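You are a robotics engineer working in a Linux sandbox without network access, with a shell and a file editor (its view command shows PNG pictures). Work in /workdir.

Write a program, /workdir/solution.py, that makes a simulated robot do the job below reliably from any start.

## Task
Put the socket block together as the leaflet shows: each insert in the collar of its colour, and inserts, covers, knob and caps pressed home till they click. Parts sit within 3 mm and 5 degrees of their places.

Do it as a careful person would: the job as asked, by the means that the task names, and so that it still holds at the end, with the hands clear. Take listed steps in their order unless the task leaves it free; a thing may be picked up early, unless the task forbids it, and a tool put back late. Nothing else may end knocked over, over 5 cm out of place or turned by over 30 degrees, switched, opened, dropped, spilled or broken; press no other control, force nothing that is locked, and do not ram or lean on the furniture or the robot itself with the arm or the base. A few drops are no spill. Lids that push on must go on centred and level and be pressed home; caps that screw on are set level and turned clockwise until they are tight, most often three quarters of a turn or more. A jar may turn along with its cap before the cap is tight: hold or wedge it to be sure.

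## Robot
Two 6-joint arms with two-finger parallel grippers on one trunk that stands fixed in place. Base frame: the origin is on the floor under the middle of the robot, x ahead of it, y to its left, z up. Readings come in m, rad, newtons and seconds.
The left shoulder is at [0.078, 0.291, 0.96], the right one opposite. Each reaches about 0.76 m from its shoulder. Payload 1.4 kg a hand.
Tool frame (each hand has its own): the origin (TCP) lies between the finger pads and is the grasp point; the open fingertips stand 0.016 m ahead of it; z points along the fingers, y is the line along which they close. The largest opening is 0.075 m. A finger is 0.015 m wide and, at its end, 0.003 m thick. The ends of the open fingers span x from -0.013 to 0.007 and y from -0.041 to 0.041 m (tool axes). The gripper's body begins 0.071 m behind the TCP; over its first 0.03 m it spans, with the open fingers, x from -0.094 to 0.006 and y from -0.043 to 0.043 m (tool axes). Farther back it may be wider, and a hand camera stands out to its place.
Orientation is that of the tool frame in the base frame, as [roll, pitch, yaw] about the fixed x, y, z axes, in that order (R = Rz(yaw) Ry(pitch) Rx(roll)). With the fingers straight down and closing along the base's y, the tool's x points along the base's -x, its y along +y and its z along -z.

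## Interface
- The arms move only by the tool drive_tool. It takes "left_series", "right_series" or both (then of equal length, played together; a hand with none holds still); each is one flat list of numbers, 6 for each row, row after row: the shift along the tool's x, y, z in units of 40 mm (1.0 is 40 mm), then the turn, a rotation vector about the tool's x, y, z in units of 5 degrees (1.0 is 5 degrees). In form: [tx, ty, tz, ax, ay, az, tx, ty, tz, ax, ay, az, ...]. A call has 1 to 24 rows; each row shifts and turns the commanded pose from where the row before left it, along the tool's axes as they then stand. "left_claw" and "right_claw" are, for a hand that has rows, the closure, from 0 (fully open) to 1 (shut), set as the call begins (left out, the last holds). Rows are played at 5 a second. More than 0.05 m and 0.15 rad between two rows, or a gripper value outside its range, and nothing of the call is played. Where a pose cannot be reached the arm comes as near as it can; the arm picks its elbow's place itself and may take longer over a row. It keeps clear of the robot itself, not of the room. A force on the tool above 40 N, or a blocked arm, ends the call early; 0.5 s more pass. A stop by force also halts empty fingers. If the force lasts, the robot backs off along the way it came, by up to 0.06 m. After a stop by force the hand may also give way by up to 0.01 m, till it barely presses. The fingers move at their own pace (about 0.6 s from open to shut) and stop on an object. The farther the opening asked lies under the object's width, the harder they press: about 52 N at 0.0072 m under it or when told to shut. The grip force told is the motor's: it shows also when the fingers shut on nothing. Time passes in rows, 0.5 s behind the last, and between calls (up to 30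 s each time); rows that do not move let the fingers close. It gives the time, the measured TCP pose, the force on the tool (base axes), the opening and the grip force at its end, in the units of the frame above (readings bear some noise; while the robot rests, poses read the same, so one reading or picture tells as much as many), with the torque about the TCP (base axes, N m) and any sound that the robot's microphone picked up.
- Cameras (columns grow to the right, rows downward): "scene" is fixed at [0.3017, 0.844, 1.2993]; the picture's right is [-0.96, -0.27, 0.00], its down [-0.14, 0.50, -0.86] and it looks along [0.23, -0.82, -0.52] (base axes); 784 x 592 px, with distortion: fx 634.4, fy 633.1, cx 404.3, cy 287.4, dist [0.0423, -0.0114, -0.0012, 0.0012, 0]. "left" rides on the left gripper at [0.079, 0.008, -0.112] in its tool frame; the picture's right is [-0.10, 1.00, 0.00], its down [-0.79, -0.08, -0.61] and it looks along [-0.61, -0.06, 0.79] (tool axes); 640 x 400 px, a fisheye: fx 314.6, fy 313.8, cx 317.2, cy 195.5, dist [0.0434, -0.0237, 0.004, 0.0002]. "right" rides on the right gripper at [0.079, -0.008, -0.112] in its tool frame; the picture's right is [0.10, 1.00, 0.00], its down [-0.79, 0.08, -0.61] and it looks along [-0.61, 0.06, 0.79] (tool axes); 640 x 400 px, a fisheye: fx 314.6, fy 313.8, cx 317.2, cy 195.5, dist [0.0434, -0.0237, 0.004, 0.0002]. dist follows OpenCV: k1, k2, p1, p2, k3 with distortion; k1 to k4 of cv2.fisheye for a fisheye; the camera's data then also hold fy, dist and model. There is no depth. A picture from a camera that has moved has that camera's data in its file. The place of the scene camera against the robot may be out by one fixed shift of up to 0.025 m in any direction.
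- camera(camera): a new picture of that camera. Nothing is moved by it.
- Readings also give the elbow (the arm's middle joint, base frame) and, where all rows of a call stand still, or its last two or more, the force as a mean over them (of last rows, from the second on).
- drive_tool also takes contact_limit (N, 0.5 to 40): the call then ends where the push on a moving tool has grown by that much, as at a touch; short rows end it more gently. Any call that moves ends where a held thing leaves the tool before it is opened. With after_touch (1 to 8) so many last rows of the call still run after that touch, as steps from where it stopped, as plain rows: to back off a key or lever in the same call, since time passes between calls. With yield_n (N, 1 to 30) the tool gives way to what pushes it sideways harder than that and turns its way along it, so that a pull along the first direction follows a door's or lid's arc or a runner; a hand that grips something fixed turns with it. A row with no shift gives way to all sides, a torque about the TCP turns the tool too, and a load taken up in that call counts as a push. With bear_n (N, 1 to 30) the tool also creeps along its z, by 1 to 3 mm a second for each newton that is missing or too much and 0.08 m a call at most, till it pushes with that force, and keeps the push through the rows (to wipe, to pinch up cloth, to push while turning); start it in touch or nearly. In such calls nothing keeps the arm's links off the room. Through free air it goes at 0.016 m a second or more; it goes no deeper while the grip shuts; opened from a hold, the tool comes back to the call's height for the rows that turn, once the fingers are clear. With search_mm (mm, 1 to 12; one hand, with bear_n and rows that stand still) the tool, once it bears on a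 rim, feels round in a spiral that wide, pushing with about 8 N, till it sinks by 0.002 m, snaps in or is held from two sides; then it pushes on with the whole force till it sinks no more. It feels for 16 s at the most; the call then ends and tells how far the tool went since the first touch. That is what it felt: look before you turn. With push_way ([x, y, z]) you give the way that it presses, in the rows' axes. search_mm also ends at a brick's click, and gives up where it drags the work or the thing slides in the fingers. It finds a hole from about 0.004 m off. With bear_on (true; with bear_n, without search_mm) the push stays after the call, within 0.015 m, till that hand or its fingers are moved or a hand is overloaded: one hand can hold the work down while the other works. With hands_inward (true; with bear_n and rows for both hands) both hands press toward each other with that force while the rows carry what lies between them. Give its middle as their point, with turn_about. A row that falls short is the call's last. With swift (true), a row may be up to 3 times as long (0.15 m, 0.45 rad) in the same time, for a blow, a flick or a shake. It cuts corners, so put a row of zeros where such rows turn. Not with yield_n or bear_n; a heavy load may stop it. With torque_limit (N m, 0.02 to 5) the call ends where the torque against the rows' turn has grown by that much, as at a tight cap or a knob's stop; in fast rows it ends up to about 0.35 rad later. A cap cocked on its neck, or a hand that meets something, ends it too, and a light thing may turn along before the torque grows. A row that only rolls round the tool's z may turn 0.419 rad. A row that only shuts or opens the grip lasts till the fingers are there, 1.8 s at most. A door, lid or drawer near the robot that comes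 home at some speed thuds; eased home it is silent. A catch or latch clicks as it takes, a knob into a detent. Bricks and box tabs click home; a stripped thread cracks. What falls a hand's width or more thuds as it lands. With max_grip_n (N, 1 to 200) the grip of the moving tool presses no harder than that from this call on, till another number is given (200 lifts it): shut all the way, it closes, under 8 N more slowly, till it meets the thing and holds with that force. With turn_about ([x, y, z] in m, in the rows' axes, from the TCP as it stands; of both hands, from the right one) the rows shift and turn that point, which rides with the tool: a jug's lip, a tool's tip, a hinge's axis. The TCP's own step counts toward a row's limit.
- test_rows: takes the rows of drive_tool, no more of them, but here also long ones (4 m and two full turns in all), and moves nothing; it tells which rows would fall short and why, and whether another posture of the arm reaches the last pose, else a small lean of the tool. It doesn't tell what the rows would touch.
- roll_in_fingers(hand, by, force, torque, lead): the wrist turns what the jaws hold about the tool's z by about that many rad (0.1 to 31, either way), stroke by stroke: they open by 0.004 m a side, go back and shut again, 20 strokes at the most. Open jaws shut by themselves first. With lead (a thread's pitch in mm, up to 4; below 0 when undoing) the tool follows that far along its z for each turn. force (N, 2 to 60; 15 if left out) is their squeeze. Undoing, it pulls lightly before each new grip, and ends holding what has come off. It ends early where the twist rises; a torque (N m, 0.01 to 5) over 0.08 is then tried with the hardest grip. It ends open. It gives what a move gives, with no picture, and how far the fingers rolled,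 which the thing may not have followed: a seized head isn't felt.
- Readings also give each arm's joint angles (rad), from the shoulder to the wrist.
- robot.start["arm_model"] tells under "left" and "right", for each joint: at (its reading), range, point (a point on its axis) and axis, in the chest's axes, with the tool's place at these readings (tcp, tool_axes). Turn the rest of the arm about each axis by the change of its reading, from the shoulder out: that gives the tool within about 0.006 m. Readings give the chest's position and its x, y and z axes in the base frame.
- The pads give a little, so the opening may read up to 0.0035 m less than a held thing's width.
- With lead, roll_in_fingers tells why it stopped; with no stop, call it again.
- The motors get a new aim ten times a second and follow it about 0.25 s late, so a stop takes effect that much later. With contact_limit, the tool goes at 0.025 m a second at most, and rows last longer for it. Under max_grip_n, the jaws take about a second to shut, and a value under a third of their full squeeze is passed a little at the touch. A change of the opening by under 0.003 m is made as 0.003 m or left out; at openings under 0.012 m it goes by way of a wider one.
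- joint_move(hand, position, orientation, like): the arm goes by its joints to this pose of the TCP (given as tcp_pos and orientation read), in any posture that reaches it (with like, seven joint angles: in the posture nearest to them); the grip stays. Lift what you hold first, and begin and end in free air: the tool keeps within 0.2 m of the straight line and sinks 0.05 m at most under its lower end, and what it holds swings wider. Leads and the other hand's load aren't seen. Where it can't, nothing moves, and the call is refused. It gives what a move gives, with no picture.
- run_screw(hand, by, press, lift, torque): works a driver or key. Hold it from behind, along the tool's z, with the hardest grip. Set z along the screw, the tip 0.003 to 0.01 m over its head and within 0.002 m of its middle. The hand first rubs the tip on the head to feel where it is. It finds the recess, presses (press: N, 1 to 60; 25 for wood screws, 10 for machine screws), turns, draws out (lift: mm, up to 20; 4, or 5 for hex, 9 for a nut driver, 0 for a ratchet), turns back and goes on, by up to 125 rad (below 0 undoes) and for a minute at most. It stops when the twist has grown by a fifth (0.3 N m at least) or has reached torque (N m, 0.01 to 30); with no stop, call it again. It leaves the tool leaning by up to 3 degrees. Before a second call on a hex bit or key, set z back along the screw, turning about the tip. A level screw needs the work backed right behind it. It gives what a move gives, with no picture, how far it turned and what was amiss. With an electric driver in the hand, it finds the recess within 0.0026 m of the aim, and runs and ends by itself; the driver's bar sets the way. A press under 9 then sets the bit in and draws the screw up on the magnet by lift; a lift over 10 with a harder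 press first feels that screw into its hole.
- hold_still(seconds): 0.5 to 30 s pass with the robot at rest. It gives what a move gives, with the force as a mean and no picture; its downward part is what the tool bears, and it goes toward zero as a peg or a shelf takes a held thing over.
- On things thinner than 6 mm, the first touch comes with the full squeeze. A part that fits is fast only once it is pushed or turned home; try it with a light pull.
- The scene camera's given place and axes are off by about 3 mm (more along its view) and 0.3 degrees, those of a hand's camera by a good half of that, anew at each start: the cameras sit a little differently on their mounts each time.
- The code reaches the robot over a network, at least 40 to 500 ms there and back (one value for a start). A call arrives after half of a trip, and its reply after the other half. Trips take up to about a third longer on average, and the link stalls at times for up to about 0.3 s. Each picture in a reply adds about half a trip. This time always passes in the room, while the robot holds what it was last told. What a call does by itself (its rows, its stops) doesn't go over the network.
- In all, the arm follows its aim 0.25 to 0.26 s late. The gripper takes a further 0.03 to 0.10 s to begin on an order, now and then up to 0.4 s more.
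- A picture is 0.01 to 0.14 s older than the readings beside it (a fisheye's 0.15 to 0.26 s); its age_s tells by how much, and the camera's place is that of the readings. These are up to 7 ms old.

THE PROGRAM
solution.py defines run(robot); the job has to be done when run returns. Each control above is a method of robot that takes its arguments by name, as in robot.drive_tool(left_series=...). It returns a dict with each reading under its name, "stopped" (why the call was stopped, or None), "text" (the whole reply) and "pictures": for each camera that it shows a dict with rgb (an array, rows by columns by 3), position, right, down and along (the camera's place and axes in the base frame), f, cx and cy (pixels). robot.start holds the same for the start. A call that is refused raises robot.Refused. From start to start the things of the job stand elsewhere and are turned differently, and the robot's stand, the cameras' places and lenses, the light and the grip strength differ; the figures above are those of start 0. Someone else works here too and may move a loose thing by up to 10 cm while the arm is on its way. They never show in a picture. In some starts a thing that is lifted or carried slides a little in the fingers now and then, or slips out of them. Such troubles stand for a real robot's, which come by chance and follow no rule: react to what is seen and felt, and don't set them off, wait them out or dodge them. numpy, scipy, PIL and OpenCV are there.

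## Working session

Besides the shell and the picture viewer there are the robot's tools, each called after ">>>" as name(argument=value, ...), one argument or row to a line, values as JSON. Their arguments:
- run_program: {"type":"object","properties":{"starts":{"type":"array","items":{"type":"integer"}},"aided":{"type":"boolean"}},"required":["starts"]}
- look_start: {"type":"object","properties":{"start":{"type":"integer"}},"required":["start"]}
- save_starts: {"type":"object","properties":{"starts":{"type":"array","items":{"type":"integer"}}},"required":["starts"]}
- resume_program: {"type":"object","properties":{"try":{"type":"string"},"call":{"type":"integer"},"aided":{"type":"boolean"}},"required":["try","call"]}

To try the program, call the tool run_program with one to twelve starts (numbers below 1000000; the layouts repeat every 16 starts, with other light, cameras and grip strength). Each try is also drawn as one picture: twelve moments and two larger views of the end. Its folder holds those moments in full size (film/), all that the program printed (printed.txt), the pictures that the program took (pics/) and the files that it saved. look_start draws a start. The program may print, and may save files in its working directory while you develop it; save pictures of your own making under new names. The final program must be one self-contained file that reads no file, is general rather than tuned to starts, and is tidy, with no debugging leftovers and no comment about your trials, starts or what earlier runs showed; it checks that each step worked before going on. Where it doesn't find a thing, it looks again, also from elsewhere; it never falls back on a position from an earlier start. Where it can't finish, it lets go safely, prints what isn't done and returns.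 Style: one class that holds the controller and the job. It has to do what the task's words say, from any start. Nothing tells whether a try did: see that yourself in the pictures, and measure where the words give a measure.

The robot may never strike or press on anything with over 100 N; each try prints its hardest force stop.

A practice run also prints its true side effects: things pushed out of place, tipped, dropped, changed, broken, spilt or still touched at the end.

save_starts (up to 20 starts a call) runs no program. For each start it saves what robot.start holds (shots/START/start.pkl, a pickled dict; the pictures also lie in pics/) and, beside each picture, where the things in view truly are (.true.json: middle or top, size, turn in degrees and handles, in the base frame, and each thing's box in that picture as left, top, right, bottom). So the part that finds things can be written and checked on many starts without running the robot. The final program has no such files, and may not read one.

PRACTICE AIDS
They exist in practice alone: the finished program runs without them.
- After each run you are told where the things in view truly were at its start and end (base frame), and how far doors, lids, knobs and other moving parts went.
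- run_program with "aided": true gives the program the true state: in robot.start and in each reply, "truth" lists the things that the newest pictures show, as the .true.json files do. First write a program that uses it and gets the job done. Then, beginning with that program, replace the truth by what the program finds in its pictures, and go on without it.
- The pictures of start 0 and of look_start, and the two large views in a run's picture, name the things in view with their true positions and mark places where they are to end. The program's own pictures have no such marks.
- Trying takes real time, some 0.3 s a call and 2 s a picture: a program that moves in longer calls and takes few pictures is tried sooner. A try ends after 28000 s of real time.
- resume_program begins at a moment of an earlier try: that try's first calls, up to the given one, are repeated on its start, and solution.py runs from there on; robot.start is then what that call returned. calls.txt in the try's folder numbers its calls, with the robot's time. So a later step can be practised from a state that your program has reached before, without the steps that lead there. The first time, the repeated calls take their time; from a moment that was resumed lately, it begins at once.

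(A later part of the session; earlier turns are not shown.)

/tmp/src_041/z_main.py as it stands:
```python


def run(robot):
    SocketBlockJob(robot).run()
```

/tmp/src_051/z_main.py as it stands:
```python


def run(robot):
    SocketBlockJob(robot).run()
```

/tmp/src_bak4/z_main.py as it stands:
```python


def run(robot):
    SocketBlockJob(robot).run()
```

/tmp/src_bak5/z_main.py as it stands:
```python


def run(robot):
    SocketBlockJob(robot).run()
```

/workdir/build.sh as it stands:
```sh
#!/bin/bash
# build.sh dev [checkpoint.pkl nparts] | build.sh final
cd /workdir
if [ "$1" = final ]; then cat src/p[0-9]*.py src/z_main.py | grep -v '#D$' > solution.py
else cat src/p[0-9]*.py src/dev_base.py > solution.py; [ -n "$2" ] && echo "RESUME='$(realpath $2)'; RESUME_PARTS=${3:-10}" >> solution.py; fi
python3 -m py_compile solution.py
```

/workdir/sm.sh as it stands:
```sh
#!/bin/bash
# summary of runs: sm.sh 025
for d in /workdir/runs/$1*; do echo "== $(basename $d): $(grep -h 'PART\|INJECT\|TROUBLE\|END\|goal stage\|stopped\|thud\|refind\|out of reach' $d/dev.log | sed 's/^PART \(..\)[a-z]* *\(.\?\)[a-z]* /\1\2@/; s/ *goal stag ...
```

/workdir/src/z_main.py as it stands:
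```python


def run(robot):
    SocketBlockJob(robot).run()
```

>>> run_program(
  starts=[96,97,98,99,100,101,102,103,104,105,106,107],
)

```text
start 96: the program ran to its end; ended at 835 s after 414 calls; force stops 0; side effects: none; picture: runs/051_start96/film.png
truly, at the start (base frame, m): wall box middle [0.596, 0.132, 0.777], turned -98.0 degrees; cover frame middle [0.565, 0.361, 0.765], turned -8.0 degrees; switch insert middle [0.521, 0.243, 0.773], turned -98.0 degrees; socket insert middle [0.38, 0.08, 0.773], turned 39.0 degrees; timer insert middle [0.383, -0.1, 0.768], turned -52.0 degrees; switch cover middle [0.452, 0.175, 0.76], turned 153.0 degrees; socket cover middle [0.401, 0.275, 0.762], turned -139.0 degrees; timer cover middle [0.499, -0.197, 0.752], turned -166.0 degrees; timer knob middle [0.601, -0.094, 0.76], turned -136.0 degrees; blanking cap middle [0.622, -0.183, 0.751], turned -112.0 degrees; blanking cap middle [0.413, -0.042, 0.763], turned 59.0 degrees; brown parts board middle [0.525, 0.157, 0.751], turned -98.0 degrees
truly, at the end (base frame, m): wall box middle [0.596, 0.132, 0.777], turned -98.0 degrees; cover frame middle [0.595, 0.132, 0.802], turned -98.0 degrees; switch cover middle [0.605, 0.203, 0.814], turned 82.0 degrees; socket cover middle [0.596, 0.132, 0.817], turned -98.0 degrees; timer cover middle [0.586, 0.062, 0.818], turned -98.0 degrees; timer knob middle [0.586, 0.062, 0.829], turned -178.0 degrees; blanking cap middle [0.579, 0.004, 0.801], turned -85.0 degrees; blanking cap middle [0.613, 0.26, 0.8], turned -36.0 degrees; tart middle [0.616, 0.533, 0.754], turned 147.0 degrees; brown parts board middle [0.524, 0.157, 0.751], turned -98.0 degrees

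start 97: the program ran to its end; ended at 806 s after 427 calls; force stops 0; side effects: none; picture: runs/051_start97/film.png
truly, at the start (base frame, m): wall box middle [0.611, 0.056, 0.777], turned -89.0 degrees; cover frame middle [0.545, 0.278, 0.765], turned 1.0 degrees; switch insert middle [0.514, 0.133, 0.773], turned -68.0 degrees; socket insert middle [0.357, -0.031, 0.76], turned -106.0 degrees; timer insert middle [0.465, -0.035, 0.773], turned 115.0 degrees; switch cover middle [0.415, 0.075, 0.76], turned 48.0 degrees; socket cover middle [0.437, 0.158, 0.762], turned -89.0 degrees; timer cover middle [0.439, -0.21, 0.759], turned -135.0 degrees; timer knob middle [0.554, -0.232, 0.748], turned -115.0 degrees; blanking cap middle [0.525, -0.045, 0.763], turned -171.0 degrees; blanking cap middle [0.64, -0.154, 0.763], turned -61.0 degrees; brown parts board middle [0.536, 0.069, 0.751], turned -89.0 degrees
truly, at the end (base frame, m): wall box middle [0.609, 0.055, 0.777], turned -89.0 degrees; cover frame middle [0.609, 0.056, 0.802], turned -89.0 degrees; switch cover middle [0.608, 0.127, 0.814], turned 90.0 degrees; socket cover middle [0.609, 0.055, 0.817], turned -89.0 degrees; timer cover middle [0.61, -0.016, 0.818], turned -89.0 degrees; timer knob middle [0.61, -0.016, 0.829], turned -112.0 degrees; blanking cap middle [0.608, 0.184, 0.801], turned 151.0 degrees; blanking cap middle [0.61, -0.074, 0.8], turned -38.0 degrees; tart middle [0.616, 0.483, 0.754], turned 147.0 degrees; tart middle [0.616, 0.566, 0.754], turned 90.0 degrees

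start 98: the program ran to its end; ended at 791 s after 417 calls; force stops 0; side effects: none; picture: runs/051_start98/film.png
truly, at the start (base frame, m): wall box middle [0.58, -0.054, 0.777], turned -88.0 degrees; cover frame middle [0.488, 0.211, 0.765], turned -1.0 degrees; switch insert middle [0.428, 0.105, 0.773], turned 114.0 degrees; socket insert middle [0.382, -0.278, 0.761], turned 149.0 degrees; timer insert middle [0.427, 0.304, 0.761], turned -161.0 degrees; switch cover middle [0.376, 0.004, 0.76], turned -91.0 degrees; socket cover middle [0.332, 0.121, 0.762], turned 104.0 degrees; timer cover middle [0.337, -0.087, 0.764], turned -113.0 degrees; timer knob middle [0.434, 0.01, 0.76], turned -6.0 degrees; blanking cap middle [0.485, -0.23, 0.763], turned 59.0 degrees; blanking cap middle [0.29, -0.204, 0.751], turned -75.0 degrees; brown parts board middle [0.474, 0.003, 0.751], turned -91.0 degrees; tart middle [0.566, 0.433, 0.754], turned 147.0 degrees; tart middle [0.566, 0.516, 0.754], turned 90.0 degrees; tart middle [0.65, 0.432, 0.754], turned -99.0 degrees
truly, at the end (base frame, m): wall box middle [0.58, -0.054, 0.777], turned -87.0 degrees; cover frame middle [0.58, -0.055, 0.802], turned 92.0 degrees; switch cover middle [0.576, 0.017, 0.814], turned -88.0 degrees; socket cover middle [0.58, -0.054, 0.817], turned 92.0 degrees; timer cover middle [0.583, -0.125, 0.818], turned -87.0 degrees; timer knob middle [0.583, -0.125, 0.829], turned -5.0 degrees; blanking cap middle [0.585, -0.183, 0.8], turned 113.0 degrees; blanking cap middle [0.574, 0.074, 0.8], turned 102.0 degrees; tart middle [0.566, 0.433, 0.754], turned 147.0 degrees; tart middle [0.566, 0.516, 0.754], turned 90.0 degrees; tart middle [0.65, 0.432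, 0.754], turned -99.0 degrees; tart middle [0.65, 0.515, 0.754], turned -156.0 degrees; baking tray middle [0.65, 0.474, 0.744], turned 90.0 degrees
truly, parts that move: pizza box left front ear turns from 90 (shut) to 0 (open) degrees: -0 at the start, -0 to -0 on the way, -0 at the end

start 99: the program ran to its end; ended at 1075 s after 510 calls; force stops 0; side effects: none; picture: runs/051_start99/film.png
truly, at the start (base frame, m): wall box middle [0.642, -0.029, 0.777], turned -78.0 degrees; cover frame middle [0.492, 0.247, 0.765], turned 7.0 degrees; switch insert middle [0.48, 0.122, 0.773], turned -83.0 degrees; socket insert middle [0.345, -0.183, 0.76], turned 104.0 degrees; timer insert middle [0.386, -0.086, 0.773], turned 123.0 degrees; switch cover middle [0.395, 0.005, 0.76], turned 49.0 degrees; socket cover middle [0.361, 0.103, 0.762], turned 6.0 degrees; timer cover middle [0.536, -0.338, 0.752], turned 160.0 degrees; timer knob middle [0.438, -0.22, 0.76], turned -163.0 degrees; blanking cap middle [0.466, -0.111, 0.763], turned -8.0 degrees; blanking cap middle [0.487, -0.029, 0.763], turned -120.0 degrees; brown parts board middle [0.505, 0.039, 0.751], turned -83.0 degrees
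truly, at the end (base frame, m): wall box middle [0.643, -0.029, 0.776], turned -78.0 degrees; cover frame middle [0.646, -0.029, 0.801], turned 102.0 degrees; switch cover middle [0.632, 0.041, 0.813], turned 102.0 degrees; socket cover middle [0.647, -0.029, 0.815], turned -78.0 degrees; timer cover middle [0.662, -0.098, 0.816], turned 102.0 degrees; timer knob middle [0.663, -0.098, 0.827], turned -146.0 degrees; blanking cap middle [0.619, 0.097, 0.799], turned -28.0 degrees; blanking cap middle [0.672, -0.155, 0.797], turned -168.0 degrees; tart middle [0.616, 0.383, 0.754], turned 147.0 degrees
truly, parts that move: pizza box left front ear turns from 90 (shut) to 0 (open) degrees: -0 at the start, -0 to -0 on the way, -0 at the end

start 100: the program ran to its end; ended at 823 s after 450 calls; force stops 0; side effects: none; picture: runs/051_start100/film.png
truly, at the start (base frame, m): wall box middle [0.484, 0.095, 0.777], turned -90.0 degrees; cover frame middle [0.422, 0.318, 0.765], turned 0.0 degrees; switch insert middle [0.391, 0.405, 0.761], turned 64.0 degrees; socket insert middle [0.306, -0.187, 0.76], turned 164.0 degrees; timer insert middle [0.257, 0.29, 0.77], turned 12.0 degrees; switch cover middle [0.334, 0.117, 0.76], turned -117.0 degrees; socket cover middle [0.382, 0.215, 0.762], turned -115.0 degrees; timer cover middle [0.259, 0.008, 0.761], turned -70.0 degrees; timer knob middle [0.442, -0.166, 0.748], turned 118.0 degrees; blanking cap middle [0.234, -0.063, 0.751], turned 169.0 degrees; blanking cap middle [0.37, -0.026, 0.763], turned -67.0 degrees; brown parts board middle [0.41, 0.11, 0.751], turned -90.0 degrees; tart middle [0.516, 0.533, 0.754], turned 147.0 degrees
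truly, at the end (base frame, m): wall box middle [0.483, 0.095, 0.777], turned -90.0 degrees; cover frame middle [0.483, 0.095, 0.802], turned -90.0 degrees; switch cover middle [0.484, 0.166, 0.814], turned -90.0 degrees; socket cover middle [0.483, 0.095, 0.817], turned -90.0 degrees; timer cover middle [0.483, 0.024, 0.818], turned -90.0 degrees; timer knob middle [0.483, 0.024, 0.829], turned 68.0 degrees; blanking cap middle [0.483, 0.224, 0.801], turned -148.0 degrees; blanking cap middle [0.483, -0.034, 0.8], turned 25.0 degrees; tart middle [0.516, 0.533, 0.754], turned 147.0 degrees; tart middle [0.6, 0.532, 0.754], turned -99.0 degrees; baking tray middle [0.6, 0.574, 0.744], turned 90.0 degrees; brown parts board middle [0.41, 0.11, 0.751], turned -90.0 degrees

start 101: the program ran to its end; ended at 796 s after 428 calls; force stops 0; side effects: none; picture: runs/051_start101/film.png
truly, at the start (base frame, m): wall box middle [0.518, 0.13, 0.777], turned -84.0 degrees; cover frame middle [0.434, 0.346, 0.765], turned 6.0 degrees; switch insert middle [0.419, 0.141, 0.773], turned -127.0 degrees; socket insert middle [0.437, 0.052, 0.773], turned -84.0 degrees; timer insert middle [0.426, -0.173, 0.761], turned 38.0 degrees; switch cover middle [0.355, -0.141, 0.756], turned -61.0 degrees; socket cover middle [0.324, 0.215, 0.762], turned -108.0 degrees; timer cover middle [0.315, -0.034, 0.763], turned -121.0 degrees; timer knob middle [0.402, -0.038, 0.76], turned 96.0 degrees; blanking cap middle [0.597, -0.074, 0.763], turned -86.0 degrees; blanking cap middle [0.524, -0.191, 0.751], turned 4.0 degrees; brown parts board middle [0.443, 0.138, 0.751], turned -84.0 degrees
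truly, at the end (base frame, m): wall box middle [0.518, 0.13, 0.777], turned -84.0 degrees; cover frame middle [0.518, 0.131, 0.802], turned -84.0 degrees; switch cover middle [0.511, 0.201, 0.814], turned -85.0 degrees; socket cover middle [0.518, 0.13, 0.817], turned -84.0 degrees; timer cover middle [0.525, 0.06, 0.818], turned -84.0 degrees; timer knob middle [0.525, 0.06, 0.829], turned 122.0 degrees; blanking cap middle [0.505, 0.259, 0.8], turned 154.0 degrees; blanking cap middle [0.531, 0.002, 0.8], turned 66.0 degrees; tart middle [0.566, 0.533, 0.754], turned 147.0 degrees; tart middle [0.566, 0.616, 0.754], turned 90.0 degrees; brown parts board middle [0.443, 0.138, 0.751], turned -84.0 degrees; tart middle [0.65, 0.532, 0.754], turned -99.0 degrees

start 102: the program ran to its end; ended at 695 s after 375 calls; force stops 0; side effects: none; picture: runs/051_start102/film.png
truly, at the start (base frame, m): wall box middle [0.538, 0.011, 0.777], turned -85.0 degrees; cover frame middle [0.456, 0.227, 0.765], turned 5.0 degrees; switch insert middle [0.425, 0.119, 0.773], turned -79.0 degrees; socket insert middle [0.41, -0.215, 0.773], turned -111.0 degrees; timer insert middle [0.54, -0.323, 0.761], turned -170.0 degrees; switch cover middle [0.351, 0.022, 0.76], turned -85.0 degrees; socket cover middle [0.325, 0.121, 0.762], turned 7.0 degrees; timer cover middle [0.345, -0.076, 0.764], turned -18.0 degrees; timer knob middle [0.336, -0.248, 0.755], turned -74.0 degrees; blanking cap middle [0.453, -0.009, 0.763], turned 76.0 degrees; blanking cap middle [0.412, -0.345, 0.751], turned -76.0 degrees; tart middle [0.566, 0.383, 0.754], turned 147.0 degrees; tart middle [0.566, 0.466, 0.754], turned 90.0 degrees; brown parts board middle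 [0.463, 0.019, 0.751], turned -85.0 degrees; pizza box left front ear middle [0.531, 0.614, 0.741], turned to -0.0 degrees (shut 90.0, open 0.0); tart middle [0.65, 0.382, 0.754], turned -99.0 degrees
truly, at the end (base frame, m): wall box middle [0.538, 0.011, 0.777], turned -85.0 degrees; cover frame middle [0.538, 0.011, 0.802], turned 95.0 degrees; switch cover middle [0.531, 0.082, 0.814], turned -85.0 degrees; socket cover middle [0.538, 0.01, 0.817], turned 95.0 degrees; timer cover middle [0.544, -0.06, 0.818], turned -85.0 degrees; timer knob middle [0.544, -0.06, 0.829], turned 175.0 degrees; blanking cap middle [0.526, 0.139, 0.8], turned -39.0 degrees; blanking cap middle [0.549, -0.118, 0.8], turned -12.0 degrees; tart middle [0.566, 0.466, 0.754], turned 90.0 degrees; tart middle [0.566, 0.383, 0.754], turned 147.0 degrees; pizza box left front ear middle [0.531, 0.614, 0.741], turned to -0.0 degrees (shut 90.0, open 0.0); tart middle [0.65, 0.465, 0.754], turned -156.0 degrees; tart middle [0.65, 0.382, 0.754], turned -99.0 degrees; baking tray middle [0.65, 0.424, 0.744], turned 90.0 degrees
truly, parts that move: pizza box left front ear turns from 90 (shut) to 0 (open) degrees: -0 at the start, -0 to -0 on the way, -0 at the end

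start 103: the program ran to its end; ended at 755 s after 423 calls; force stops 0; side effects: none; picture: runs/051_start103/film.png
truly, at the start (base frame, m): wall box middle [0.525, 0.043, 0.777], turned -94.0 degrees; cover frame middle [0.48, 0.271, 0.765], turned -4.0 degrees; switch insert middle [0.444, 0.15, 0.773], turned -94.0 degrees; socket insert middle [0.456, -0.216, 0.767], turned 55.0 degrees; timer insert middle [0.341, -0.127, 0.773], turned 92.0 degrees; switch cover middle [0.354, 0.072, 0.76], turned -94.0 degrees; socket cover middle [0.312, 0.216, 0.76], turned -31.0 degrees; timer cover middle [0.33, -0.031, 0.764], turned -165.0 degrees; timer knob middle [0.328, -0.197, 0.748], turned -120.0 degrees; blanking cap middle [0.437, -0.032, 0.763], turned -4.0 degrees; blanking cap middle [0.396, -0.081, 0.763], turned 22.0 degrees; brown parts board middle [0.452, 0.064, 0.751], turned -94.0 degrees
truly, at the end (base frame, m): wall box middle [0.524, 0.043, 0.777], turned -94.0 degrees; cover frame middle [0.524, 0.043, 0.802], turned -94.0 degrees; switch cover middle [0.53, 0.114, 0.814], turned -95.0 degrees; socket cover middle [0.524, 0.043, 0.817], turned 85.0 degrees; timer cover middle [0.519, -0.027, 0.818], turned 85.0 degrees; timer knob middle [0.519, -0.027, 0.829], turned -178.0 degrees; blanking cap middle [0.514, -0.085, 0.801], turned 48.0 degrees; blanking cap middle [0.534, 0.172, 0.801], turned -12.0 degrees; tart middle [0.516, 0.483, 0.754], turned 147.0 degrees; baking tray middle [0.6, 0.524, 0.744], turned 90.0 degrees
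truly, parts that move: pizza box left front ear turns from 90 (shut) to 0 (open) degrees: -0 at the start, -0 to -0 on the way, -0 at the end

start 104: the program ran to its end; ended at 674 s after 367 calls; force stops 0; side effects: none; picture: runs/051_start104/film.png
truly, at the start (base frame, m): wall box middle [0.572, -0.034, 0.777], turned -86.0 degrees; cover frame middle [0.496, 0.184, 0.765], turned 4.0 degrees; switch insert middle [0.462, 0.096, 0.773], turned -63.0 degrees; socket insert middle [0.582, -0.286, 0.768], turned 94.0 degrees; timer insert middle [0.426, -0.165, 0.773], turned -54.0 degrees; switch cover middle [0.445, -0.035, 0.76], turned 16.0 degrees; socket cover middle [0.394, 0.06, 0.762], turned -86.0 degrees; timer cover middle [0.421, -0.315, 0.758], turned -159.0 degrees; timer knob middle [0.368, -0.041, 0.76], turned 139.0 degrees; blanking cap middle [0.632, -0.229, 0.763], turned 89.0 degrees; blanking cap middle [0.522, -0.324, 0.751], turned 39.0 degrees; tart middle [0.616, 0.466, 0.754], turned 90.0 degrees; tart middle [0.616, 0.383, 0.754], turned 147.0 degrees; pizza box left front ear middle [0.581, 0.614, 0.741], turned to -0.0 degrees (shut 90.0, open 0.0)
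truly, at the end (base frame, m): wall box middle [0.571, -0.034, 0.777], turned -86.0 degrees; cover frame middle [0.571, -0.035, 0.802], turned 94.0 degrees; switch cover middle [0.566, 0.036, 0.814], turned 93.0 degrees; socket cover middle [0.571, -0.034, 0.817], turned -87.0 degrees; timer cover middle [0.576, -0.105, 0.818], turned -86.0 degrees; timer knob middle [0.576, -0.105, 0.829], turned 137.0 degrees; blanking cap middle [0.563, 0.094, 0.801], turned 91.0 degrees; blanking cap middle [0.579, -0.163, 0.801], turned 65.0 degrees; tart middle [0.616, 0.466, 0.754], turned 90.0 degrees; tart middle [0.616, 0.383, 0.754], turned 147.0 degrees
truly, parts that move: pizza box left front ear turns from 90 (shut) to 0 (open) degrees: -0 at the start, -0 to -0 on the way, -0 at the end

start 105: the program ran to its end; ended at 954 s after 521 calls; force stops 0; side effects: none; picture: runs/051_start105/film.png
truly, at the start (base frame, m): wall box middle [0.587, 0.112, 0.777], turned -91.0 degrees; cover frame middle [0.53, 0.336, 0.765], turned -1.0 degrees; switch insert middle [0.374, 0.025, 0.773], turned 114.0 degrees; socket insert middle [0.457, 0.09, 0.773], turned 121.0 degrees; timer insert middle [0.395, -0.227, 0.761], turned 12.0 degrees; switch cover middle [0.385, 0.119, 0.76], turned -97.0 degrees; socket cover middle [0.426, 0.245, 0.762], turned -118.0 degrees; timer cover middle [0.545, -0.232, 0.752], turned 156.0 degrees; timer knob middle [0.374, -0.068, 0.76], turned 17.0 degrees; blanking cap middle [0.616, -0.141, 0.751], turned -40.0 degrees; blanking cap middle [0.453, -0.237, 0.751], turned -78.0 degrees; brown parts board middle [0.513, 0.129, 0.751], turned -91.0 degrees
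truly, at the end (base frame, m): wall box middle [0.586, 0.112, 0.777], turned -91.0 degrees; cover frame middle [0.586, 0.112, 0.802], turned -91.0 degrees; switch cover middle [0.588, 0.183, 0.814], turned -92.0 degrees; socket cover middle [0.586, 0.112, 0.817], turned -92.0 degrees; timer cover middle [0.584, 0.041, 0.818], turned 88.0 degrees; timer knob middle [0.584, 0.041, 0.829], turned 5.0 degrees; blanking cap middle [0.589, 0.241, 0.8], turned -59.0 degrees; blanking cap middle [0.583, -0.017, 0.8], turned -56.0 degrees; tart middle [0.616, 0.483, 0.754], turned 147.0 degrees; tart middle [0.616, 0.566, 0.754], turned 90.0 degrees

start 106: the program ran to its end; ended at 829 s after 368 calls; force stops 0; side effects: none; picture: runs/051_start106/film.png
truly, at the start (base frame, m): wall box middle [0.571, 0.039, 0.777], turned -83.0 degrees; cover frame middle [0.482, 0.253, 0.765], turned 7.0 degrees; switch insert middle [0.391, -0.095, 0.773], turned 177.0 degrees; socket insert middle [0.496, -0.084, 0.773], turned 4.0 degrees; timer insert middle [0.481, 0.043, 0.773], turned -83.0 degrees; switch cover middle [0.398, 0.032, 0.76], turned -83.0 degrees; socket cover middle [0.387, 0.122, 0.762], turned -83.0 degrees; timer cover middle [0.391, -0.171, 0.764], turned -41.0 degrees; timer knob middle [0.492, -0.308, 0.748], turned 18.0 degrees; blanking cap middle [0.644, -0.172, 0.763], turned 28.0 degrees; blanking cap middle [0.391, -0.026, 0.763], turned 82.0 degrees; brown parts board middle [0.496, 0.045, 0.751], turned -83.0 degrees
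truly, at the end (base frame, m): wall box middle [0.57, 0.039, 0.777], turned -83.0 degrees; cover frame middle [0.57, 0.039, 0.802], turned 97.0 degrees; switch cover middle [0.562, 0.11, 0.814], turned -83.0 degrees; socket cover middle [0.571, 0.039, 0.817], turned -83.0 degrees; timer cover middle [0.579, -0.031, 0.818], turned -83.0 degrees; timer knob middle [0.579, -0.031, 0.829], turned 76.0 degrees; blanking cap middle [0.587, -0.089, 0.801], turned 65.0 degrees; blanking cap middle [0.555, 0.167, 0.801], turned -39.0 degrees; tart middle [0.616, 0.433, 0.754], turned 147.0 degrees; tart middle [0.616, 0.516, 0.754], turned 90.0 degrees; pizza box left front ear middle [0.581, 0.664, 0.741], turned to -0.0 degrees (shut 90.0, open 0.0)
truly, parts that move: pizza box left front ear turns from 90 (shut) to 0 (open) degrees: -0 at the start, -0 to -0 on the way, -0 at the end

start 107: the program ran to its end; ended at 1058 s after 561 calls; force stops 0; side effects: none; picture: runs/051_start107/film.png
truly, at the start (base frame, m): wall box middle [0.608, -0.078, 0.775], turned -87.0 degrees; cover frame middle [0.481, 0.23, 0.765], turned 0.0 degrees; switch insert middle [0.454, 0.107, 0.773], turned -90.0 degrees; socket insert middle [0.535, 0.13, 0.773], turned -37.0 degrees; timer insert middle [0.477, -0.129, 0.773], turned 30.0 degrees; switch cover middle [0.317, 0.03, 0.757], turned 99.0 degrees; socket cover middle [0.369, 0.138, 0.762], turned 170.0 degrees; timer cover middle [0.438, 0.013, 0.764], turned 89.0 degrees; timer knob middle [0.379, -0.283, 0.748], turned 26.0 degrees; blanking cap middle [0.478, -0.286, 0.751], turned 2.0 degrees; blanking cap middle [0.54, -0.286, 0.751], turned -96.0 degrees; tart middle [0.566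, 0.433, 0.754], turned 147.0 degrees; tart middle [0.566, 0.516, 0.754], turned 90.0 degrees; brown parts board middle [0.47, 0.022, 0.751], turned -90.0 degrees; pizza box left front ear middle [0.531, 0.664, 0.741], turned to -0.0 degrees (shut 90.0, open 0.0); tart middle [0.65, 0.432, 0.754], turned -99.0 degrees
truly, at the end (base frame, m): wall box middle [0.615, -0.078, 0.774], turned -89.0 degrees; cover frame middle [0.571, 0.143, 0.755], turned -6.0 degrees; switch insert middle [0.617, -0.007, 0.789], turned -89.0 degrees; socket insert middle [0.618, -0.078, 0.789], turned -89.0 degrees; timer insert middle [0.619, -0.149, 0.788], turned 90.0 degrees; switch cover middle [0.316, 0.03, 0.757], turned 97.0 degrees; socket cover middle [0.369, 0.138, 0.762], turned 170.0 degrees; timer cover middle [0.437, 0.013, 0.764], turned 89.0 degrees; timer knob middle [0.379, -0.283, 0.748], turned 26.0 degrees; blanking cap middle [0.478, -0.286, 0.751], turned 2.0 degrees; blanking cap middle [0.54, -0.286, 0.751], turned -96.0 degrees; tart middle [0.566, 0.433, 0.754], turned 147.0 degrees; tart middle [0.566, 0.516, 0.754], turned 90.0 degrees; pizza box left front ear middle [0.531, 0.664, 0.741], turned to -0.0 degrees (shut 90.0, open 0.0); tart middle [0.65, 0.432, 0.754], turned -99.0 degrees; tart middle [0.65, 0.515, 0.754], turned -156.0 degrees
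truly, parts that move: pizza box left front ear turns from 90 (shut) to 0 (open) degrees: -0 at the start, -0 to -0 on the way, -0 at the end
Stopped, as it does not get to its place. Not put on: frame, socket cover, switch cover, timer cover, knob, cap, cap
```

```bash
cd /workdir && cat runs/051_start*/printed.txt; ls runs/051_start107 runs/051_start107/film; wc -l runs/051_start107/calls.txt; sed -n 130,160p runs/051_start107/calls.txt | cut -c1-160; ./build.sh dev
```

```text
Stopped, as it does not get to its place. Not put on: frame, socket cover, switch cover, timer cover, knob, cap, cap
runs/051_start107:
calls.txt
film
film.png
pics
printed.txt
solution.py

runs/051_start107/film:
00_0s.png
01_67s.png
02_93s.png
03_134s.png
04_190s.png
05_270s.png
06_341s.png
07_475s.png
08_655s.png
09_850s.png
10_948s.png
11_1058s.png
561 runs/051_start107/calls.txt
130 248.6 s drive_tool
131 250.0 s drive_tool
132 250.1 s camera
133 252.4 s drive_tool
134 254.4 s drive_tool
135 256.4 s drive_tool
136 257.4 s drive_tool
137 259.9 s drive_tool
138 262.9 s drive_tool
139 263.9 s drive_tool
140 265.8 s drive_tool
141 269.7 s drive_tool
142 272.6 s drive_tool
143 272.7 s camera
144 277.0 s drive_tool
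145 277.1 s camera
146 279.6 s drive_tool
147 279.7 s camera
148 282.0 s drive_tool
149 283.6 s drive_tool
150 285.4 s drive_tool
151 285.6 s camera
152 291.2 s drive_tool
153 292.8 s drive_tool
154 292.9 s camera
155 295.3 s drive_tool
156 295.5 s camera
157 297.8 s drive_tool
158 298.8 s drive_tool
159 304.2 s drive_tool
160 306.9 s drive_tool
```

View /workdir/runs/051_start107/film.png

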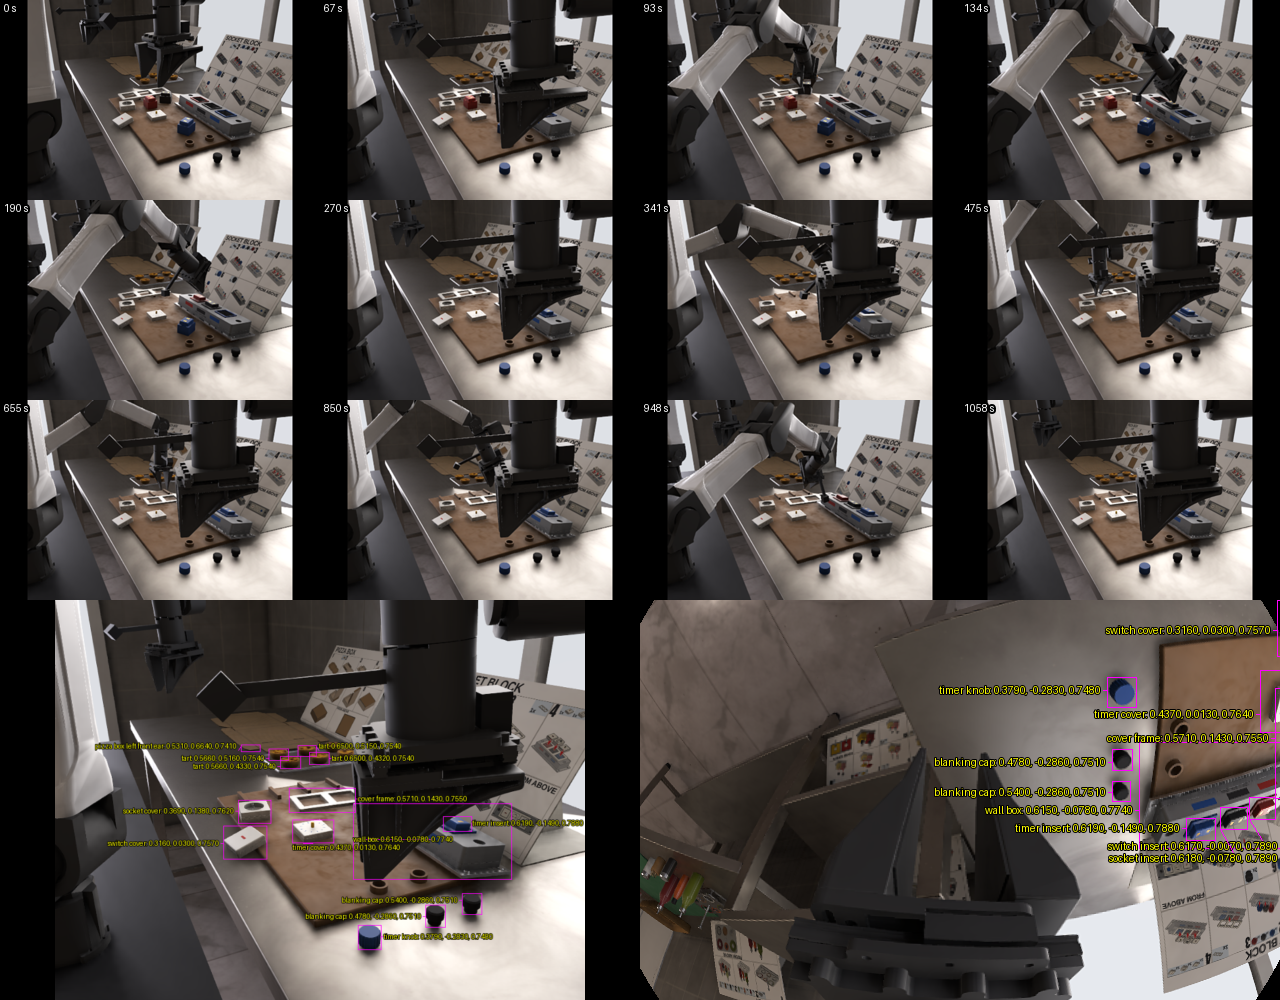

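>>> run_program(
  starts=[107,123,139,155,115,131],
  aided=true,
)

```text
start 107: the program ran to its end; ended at 1028 s after 535 calls; force stops 0; side effects: none; picture: runs/052_start107/film.png
truly, at the start (base frame, m): wall box middle [0.608, -0.078, 0.775], turned -87.0 degrees; cover frame middle [0.481, 0.23, 0.765], turned 0.0 degrees; switch insert middle [0.454, 0.107, 0.773], turned -90.0 degrees; socket insert middle [0.535, 0.13, 0.773], turned -37.0 degrees; timer insert middle [0.477, -0.129, 0.773], turned 30.0 degrees; switch cover middle [0.317, 0.03, 0.757], turned 99.0 degrees; socket cover middle [0.369, 0.138, 0.762], turned 170.0 degrees; timer cover middle [0.438, 0.013, 0.764], turned 89.0 degrees; timer knob middle [0.379, -0.283, 0.748], turned 26.0 degrees; blanking cap middle [0.478, -0.286, 0.751], turned 2.0 degrees; blanking cap middle [0.54, -0.286, 0.751], turned -96.0 degrees; tart middle [0.566, 0.433, 0.754], turned 147.0 degrees; tart middle [0.566, 0.516, 0.754], turned 90.0 degrees; brown parts board middle [0.47, 0.022, 0.751], turned -90.0 degrees; pizza box left front ear middle [0.531, 0.664, 0.741], turned to -0.0 degrees (shut 90.0, open 0.0); tart middle [0.65, 0.432, 0.754], turned -99.0 degrees
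truly, at the end (base frame, m): wall box middle [0.615, -0.078, 0.774], turned -89.0 degrees; cover frame middle [0.619, -0.078, 0.798], turned -89.0 degrees; socket insert middle [0.617, -0.078, 0.789], turned -89.0 degrees; switch cover middle [0.62, -0.007, 0.81], turned -89.0 degrees; socket cover middle [0.622, -0.078, 0.812], turned -89.0 degrees; timer cover middle [0.623, -0.149, 0.814], turned 91.0 degrees; timer knob middle [0.625, -0.149, 0.825], turned -12.0 degrees; blanking cap middle [0.617, 0.051, 0.798], turned 175.0 degrees; blanking cap middle [0.621, -0.207, 0.796], turned -65.0 degrees; tart middle [0.566, 0.433, 0.754], turned 147.0 degrees; tart middle [0.566, 0.516, 0.754], turned 90.0 degrees; pizza box left front ear middle [0.531, 0.664, 0.741], turned to -0.0 degrees (shut 90.0, open 0.0); tart middle [0.65, 0.432, 0.754], turned -99.0 degrees; tart middle [0.65, 0.515, 0.754], turned -156.0 degrees; baking tray middle [0.65, 0.474, 0.744], turned 90.0 degrees
truly, parts that move: pizza box left front ear turns from 90 (shut) to 0 (open) degrees: -0 at the start, -0 to -0 on the way, -0 at the end

start 123: the program ran to its end; ended at 898 s after 445 calls; force stops 0; side effects: none; picture: runs/052_start123/film.png
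truly, at the start (base frame, m): wall box middle [0.608, -0.078, 0.775], turned -87.0 degrees; cover frame middle [0.481, 0.23, 0.765], turned 0.0 degrees; switch insert middle [0.454, 0.107, 0.773], turned -90.0 degrees; socket insert middle [0.535, 0.13, 0.773], turned -37.0 degrees; timer insert middle [0.477, -0.129, 0.773], turned 30.0 degrees; switch cover middle [0.317, 0.03, 0.757], turned 99.0 degrees; socket cover middle [0.369, 0.138, 0.762], turned 170.0 degrees; timer cover middle [0.438, 0.013, 0.764], turned 89.0 degrees; timer knob middle [0.379, -0.283, 0.748], turned 26.0 degrees; blanking cap middle [0.478, -0.286, 0.751], turned 2.0 degrees; blanking cap middle [0.54, -0.286, 0.751], turned -96.0 degrees; tart middle [0.566, 0.433, 0.754], turned 147.0 degrees; brown parts board middle [0.47, 0.022, 0.751], turned -90.0 degrees; tart middle [0.566, 0.516, 0.754], turned 90.0 degrees; pizza box left front ear middle [0.531, 0.664, 0.741], turned to -0.0 degrees (shut 90.0, open 0.0); tart middle [0.65, 0.432, 0.754], turned -99.0 degrees
truly, at the end (base frame, m): wall box middle [0.608, -0.079, 0.775], turned -87.0 degrees; cover frame middle [0.611, -0.079, 0.8], turned 93.0 degrees; switch cover middle [0.609, -0.007, 0.812], turned 93.0 degrees; socket cover middle [0.612, -0.079, 0.814], turned 93.0 degrees; timer cover middle [0.616, -0.15, 0.815], turned 93.0 degrees; timer knob middle [0.617, -0.15, 0.826], turned -8.0 degrees; blanking cap middle [0.605, 0.05, 0.799], turned 89.0 degrees; blanking cap middle [0.617, -0.207, 0.798], turned -57.0 degrees; tart middle [0.65, 0.432, 0.754], turned -99.0 degrees; tart middle [0.65, 0.515, 0.754], turned -156.0 degrees; baking tray middle [0.65, 0.474, 0.744], turned 90.0 degrees
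truly, parts that move: pizza box left front ear turns from 90 (shut) to 0 (open) degrees: -0 at the start, -0 to -0 on the way, -0 at the end

start 139: the program ran to its end; ended at 1002 s after 494 calls; force stops 0; side effects: none; picture: runs/052_start139/film.png
truly, at the start (base frame, m): wall box middle [0.608, -0.078, 0.775], turned -87.0 degrees; cover frame middle [0.481, 0.23, 0.765], turned 0.0 degrees; switch insert middle [0.454, 0.107, 0.773], turned -90.0 degrees; socket insert middle [0.535, 0.13, 0.773], turned -37.0 degrees; timer insert middle [0.477, -0.129, 0.773], turned 30.0 degrees; switch cover middle [0.317, 0.03, 0.757], turned 99.0 degrees; socket cover middle [0.369, 0.138, 0.762], turned 170.0 degrees; timer cover middle [0.438, 0.013, 0.764], turned 89.0 degrees; timer knob middle [0.379, -0.283, 0.748], turned 26.0 degrees; blanking cap middle [0.478, -0.286, 0.751], turned 2.0 degrees; blanking cap middle [0.54, -0.286, 0.751], turned -96.0 degrees; tart middle [0.566, 0.433, 0.754], turned 147.0 degrees; tart middle [0.566, 0.516, 0.754], turned 90.0 degrees; brown parts board middle [0.47, 0.022, 0.751], turned -90.0 degrees; pizza box left front ear middle [0.531, 0.664, 0.741], turned to -0.0 degrees (shut 90.0, open 0.0); tart middle [0.65, 0.433, 0.754], turned -99.0 degrees
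truly, at the end (base frame, m): wall box middle [0.608, -0.079, 0.775], turned -87.0 degrees; cover frame middle [0.612, -0.079, 0.8], turned 93.0 degrees; switch cover middle [0.609, -0.007, 0.812], turned 92.0 degrees; socket cover middle [0.613, -0.079, 0.814], turned 93.0 degrees; timer cover middle [0.617, -0.15, 0.815], turned 93.0 degrees; timer knob middle [0.618, -0.15, 0.826], turned 4.0 degrees; blanking cap middle [0.605, 0.05, 0.798], turned 89.0 degrees; blanking cap middle [0.617, -0.208, 0.796], turned -76.0 degrees; tart middle [0.566, 0.516, 0.754], turned 90.0 degrees; pizza box left front ear middle [0.531, 0.664, 0.741], turned to -0.0 degrees (shut 90.0, open 0.0); tart middle [0.65, 0.433, 0.754], turned -99.0 degrees
truly, parts that move: pizza box left front ear turns from 90 (shut) to 0 (open) degrees: -0 at the start, -0 to -0 on the way, -0 at the end

start 155: the program ran to its end; ended at 1172 s after 611 calls; force stops 0; side effects: none; picture: runs/052_start155/film.png
truly, at the start (base frame, m): wall box middle [0.608, -0.078, 0.775], turned -87.0 degrees; cover frame middle [0.481, 0.23, 0.765], turned 0.0 degrees; switch insert middle [0.454, 0.107, 0.773], turned -90.0 degrees; socket insert middle [0.535, 0.13, 0.773], turned -37.0 degrees; timer insert middle [0.477, -0.129, 0.773], turned 30.0 degrees; switch cover middle [0.317, 0.03, 0.757], turned 99.0 degrees; socket cover middle [0.369, 0.138, 0.762], turned 170.0 degrees; timer cover middle [0.438, 0.013, 0.764], turned 89.0 degrees; timer knob middle [0.379, -0.283, 0.748], turned 26.0 degrees; blanking cap middle [0.478, -0.286, 0.751], turned 2.0 degrees; blanking cap middle [0.54, -0.286, 0.751], turned -96.0 degrees; tart middle [0.566, 0.433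, 0.754], turned 147.0 degrees; tart middle [0.566, 0.516, 0.754], turned 90.0 degrees; pizza box left front ear middle [0.531, 0.664, 0.741], turned to -0.0 degrees (shut 90.0, open 0.0); tart middle [0.65, 0.433, 0.754], turned -99.0 degrees; tart middle [0.65, 0.516, 0.754], turned -156.0 degrees
truly, at the end (base frame, m): wall box middle [0.618, -0.077, 0.773], turned -90.0 degrees; cover frame middle [0.623, -0.078, 0.798], turned -90.0 degrees; switch cover middle [0.625, -0.006, 0.809], turned -90.0 degrees; socket cover middle [0.625, -0.077, 0.812], turned -90.0 degrees; timer cover middle [0.625, -0.148, 0.813], turned 90.0 degrees; timer knob middle [0.627, -0.148, 0.824], turned -13.0 degrees; blanking cap middle [0.622, 0.052, 0.797], turned -109.0 degrees; blanking cap middle [0.622, -0.206, 0.795], turned -72.0 degrees; tart middle [0.566, 0.433, 0.754], turned 147.0 degrees; tart middle [0.566, 0.516, 0.754], turned 90.0 degrees; pizza box left front ear middle [0.531, 0.664, 0.741], turned to -0.0 degrees (shut 90.0, open 0.0); tart middle [0.65, 0.433, 0.754], turned -99.0 degrees; tart middle [0.65, 0.516, 0.754], turned -156.0 degrees; baking tray middle [0.65, 0.474, 0.744], turned 90.0 degrees
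truly, parts that move: pizza box left front ear turns from 90 (shut) to 0 (open) degrees: -0 at the start, -0 to -0 on the way, -0 at the end

start 115: the program ran to its end; ended at 1194 s after 541 calls; force stops 0; side effects: none; picture: runs/052_start115/film.png
truly, at the start (base frame, m): wall box middle [0.642, -0.029, 0.777], turned -78.0 degrees; cover frame middle [0.492, 0.247, 0.765], turned 7.0 degrees; switch insert middle [0.48, 0.122, 0.773], turned -83.0 degrees; socket insert middle [0.345, -0.183, 0.76], turned 104.0 degrees; timer insert middle [0.386, -0.086, 0.773], turned 123.0 degrees; switch cover middle [0.395, 0.005, 0.76], turned 49.0 degrees; socket cover middle [0.361, 0.103, 0.762], turned 6.0 degrees; timer cover middle [0.536, -0.338, 0.752], turned 160.0 degrees; timer knob middle [0.438, -0.22, 0.76], turned -163.0 degrees; blanking cap middle [0.466, -0.111, 0.763], turned -8.0 degrees; blanking cap middle [0.487, -0.029, 0.763], turned -120.0 degrees; brown parts board middle [0.505, 0.039, 0.751], turned -83.0 degrees
truly, at the end (base frame, m): wall box middle [0.649, -0.029, 0.775], turned -78.0 degrees; cover frame middle [0.652, -0.028, 0.8], turned 102.0 degrees; switch cover middle [0.639, 0.041, 0.812], turned 102.0 degrees; socket cover middle [0.654, -0.028, 0.814], turned -78.0 degrees; timer cover middle [0.668, -0.098, 0.815], turned 102.0 degrees; timer knob middle [0.669, -0.098, 0.826], turned -122.0 degrees; blanking cap middle [0.626, 0.098, 0.8], turned -31.0 degrees; blanking cap middle [0.677, -0.155, 0.798], turned -78.0 degrees; tart middle [0.616, 0.466, 0.754], turned 90.0 degrees; tart middle [0.616, 0.383, 0.754], turned 147.0 degrees; pizza box left front ear middle [0.581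, 0.614, 0.741], turned to -0.0 degrees (shut 90.0, open 0.0)
truly, parts that move: pizza box left front ear turns from 90 (shut) to 0 (open) degrees: -0 at the start, -0 to -0 on the way, -0 at the end

start 131: the program ran to its end; ended at 932 s after 486 calls; force stops 0; side effects: none; picture: runs/052_start131/film.png
truly, at the start (base frame, m): wall box middle [0.642, -0.029, 0.777], turned -78.0 degrees; cover frame middle [0.492, 0.247, 0.765], turned 7.0 degrees; switch insert middle [0.48, 0.122, 0.773], turned -83.0 degrees; socket insert middle [0.345, -0.183, 0.76], turned 104.0 degrees; timer insert middle [0.386, -0.086, 0.773], turned 123.0 degrees; switch cover middle [0.395, 0.005, 0.76], turned 49.0 degrees; socket cover middle [0.361, 0.103, 0.762], turned 6.0 degrees; timer cover middle [0.536, -0.338, 0.752], turned 160.0 degrees; timer knob middle [0.438, -0.22, 0.76], turned -163.0 degrees; blanking cap middle [0.466, -0.111, 0.763], turned -8.0 degrees; blanking cap middle [0.487, -0.029, 0.763], turned -120.0 degrees; brown parts board middle [0.505, 0.039, 0.751], turned -83.0 degrees
truly, at the end (base frame, m): wall box middle [0.643, -0.029, 0.776], turned -78.0 degrees; cover frame middle [0.646, -0.028, 0.801], turned 102.0 degrees; switch cover middle [0.632, 0.041, 0.813], turned 103.0 degrees; socket cover middle [0.647, -0.029, 0.815], turned 102.0 degrees; timer cover middle [0.661, -0.098, 0.816], turned 102.0 degrees; timer knob middle [0.663, -0.098, 0.827], turned -145.0 degrees; blanking cap middle [0.619, 0.097, 0.799], turned -34.0 degrees; blanking cap middle [0.671, -0.155, 0.797], turned -76.0 degrees; tart middle [0.616, 0.466, 0.754], turned 90.0 degrees; tart middle [0.616, 0.383, 0.754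], turned 147.0 degrees; pizza box left front ear middle [0.581, 0.614, 0.741], turned to -0.0 degrees (shut 90.0, open 0.0)
truly, parts that move: pizza box left front ear turns from 90 (shut) to 0 (open) degrees: -0 at the start, -0 to -0 on the way, -0 at the end
```

```bash
cd /workdir; ./sm.sh 052 | cut -c1-1200
```

```text
== 052_start107: soi@28 swi@66 80 ['the held thing left the tool; the c !it slipped out of the fingers 83 stage tii@147 fr@183 !it has shifted in the fingers 222 stage stage soc@274 stage swc@330 stage tic@385 kn@418 ca@450 ca@481 stage END [] 535 1027.5  
== 052_start115: soi@28 stage swi@82 tii@119 fr@157 soc@182 stage 235 ['heard: snap', 'the arm was blocked swc@238 275 ['the arm was blocked (hand on somet !it did not click 278 290 ['the arm was blocked (hand on somet !it did not click 293 !it would not go in 353 stage tic@396 432 ['heard: snap', 'the arm was blocked kn@435 ca@475 ca@507 END [] 541 1194.2  
== 052_start123: soi@28 swi@65 tii@103 fr@138 soc@165 swc@198 stage tic@251 !it would not go in 286 stage kn@327 ca@359 ca@391 stage END [] 445 897.6  
== 052_start131: soi@28 stage swi@81 tii@117 fr@154 !the fingers missed it 165    refind box 0.49 [-9.9  0.5 -2.8]    refind box 0.76 [-10.1  11.9  -2.5] !the box was not where it had been 221 soc@225 stage 277 ['heard: snap', 'the arm was blocked swc@280 !it was not where it had been 287 stage MEND switch cover 5 1 tic@349    refind box 0.77 [-8.5 14.5 -3.5] !the box was not where it had been 365 kn@389 ca@421 ca@453 END [] 486 931.6  
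== 052_start139: soi@28 stage swi@82 tii@120 fr@155    refind box 0.49 [-4.4 20.7 -6.4]    refind box 0.8 [-5.6 15.1 -3.3] !the box was not where it had been 186 soc@190 swc@224 stage tic@278 !it would not go in 313 stage kn@354 ca@395 !it was not where it had been 401 ca@442 stage END [] 494 1001.6  
== 052_start155: soi@28 swi@65 tii@105 fr@140 !it would not go in 188 stage !it has shifted in the fingers 210 stage stage soc@265 stage swc@318 stage tic@373 !it would not go in 408 stage kn@449 ca@482 ca@513 stage 525 ['the held thing left the tool; the  !it slipped out of the fingers 528 stage stage END [] 611 1172.2  
```

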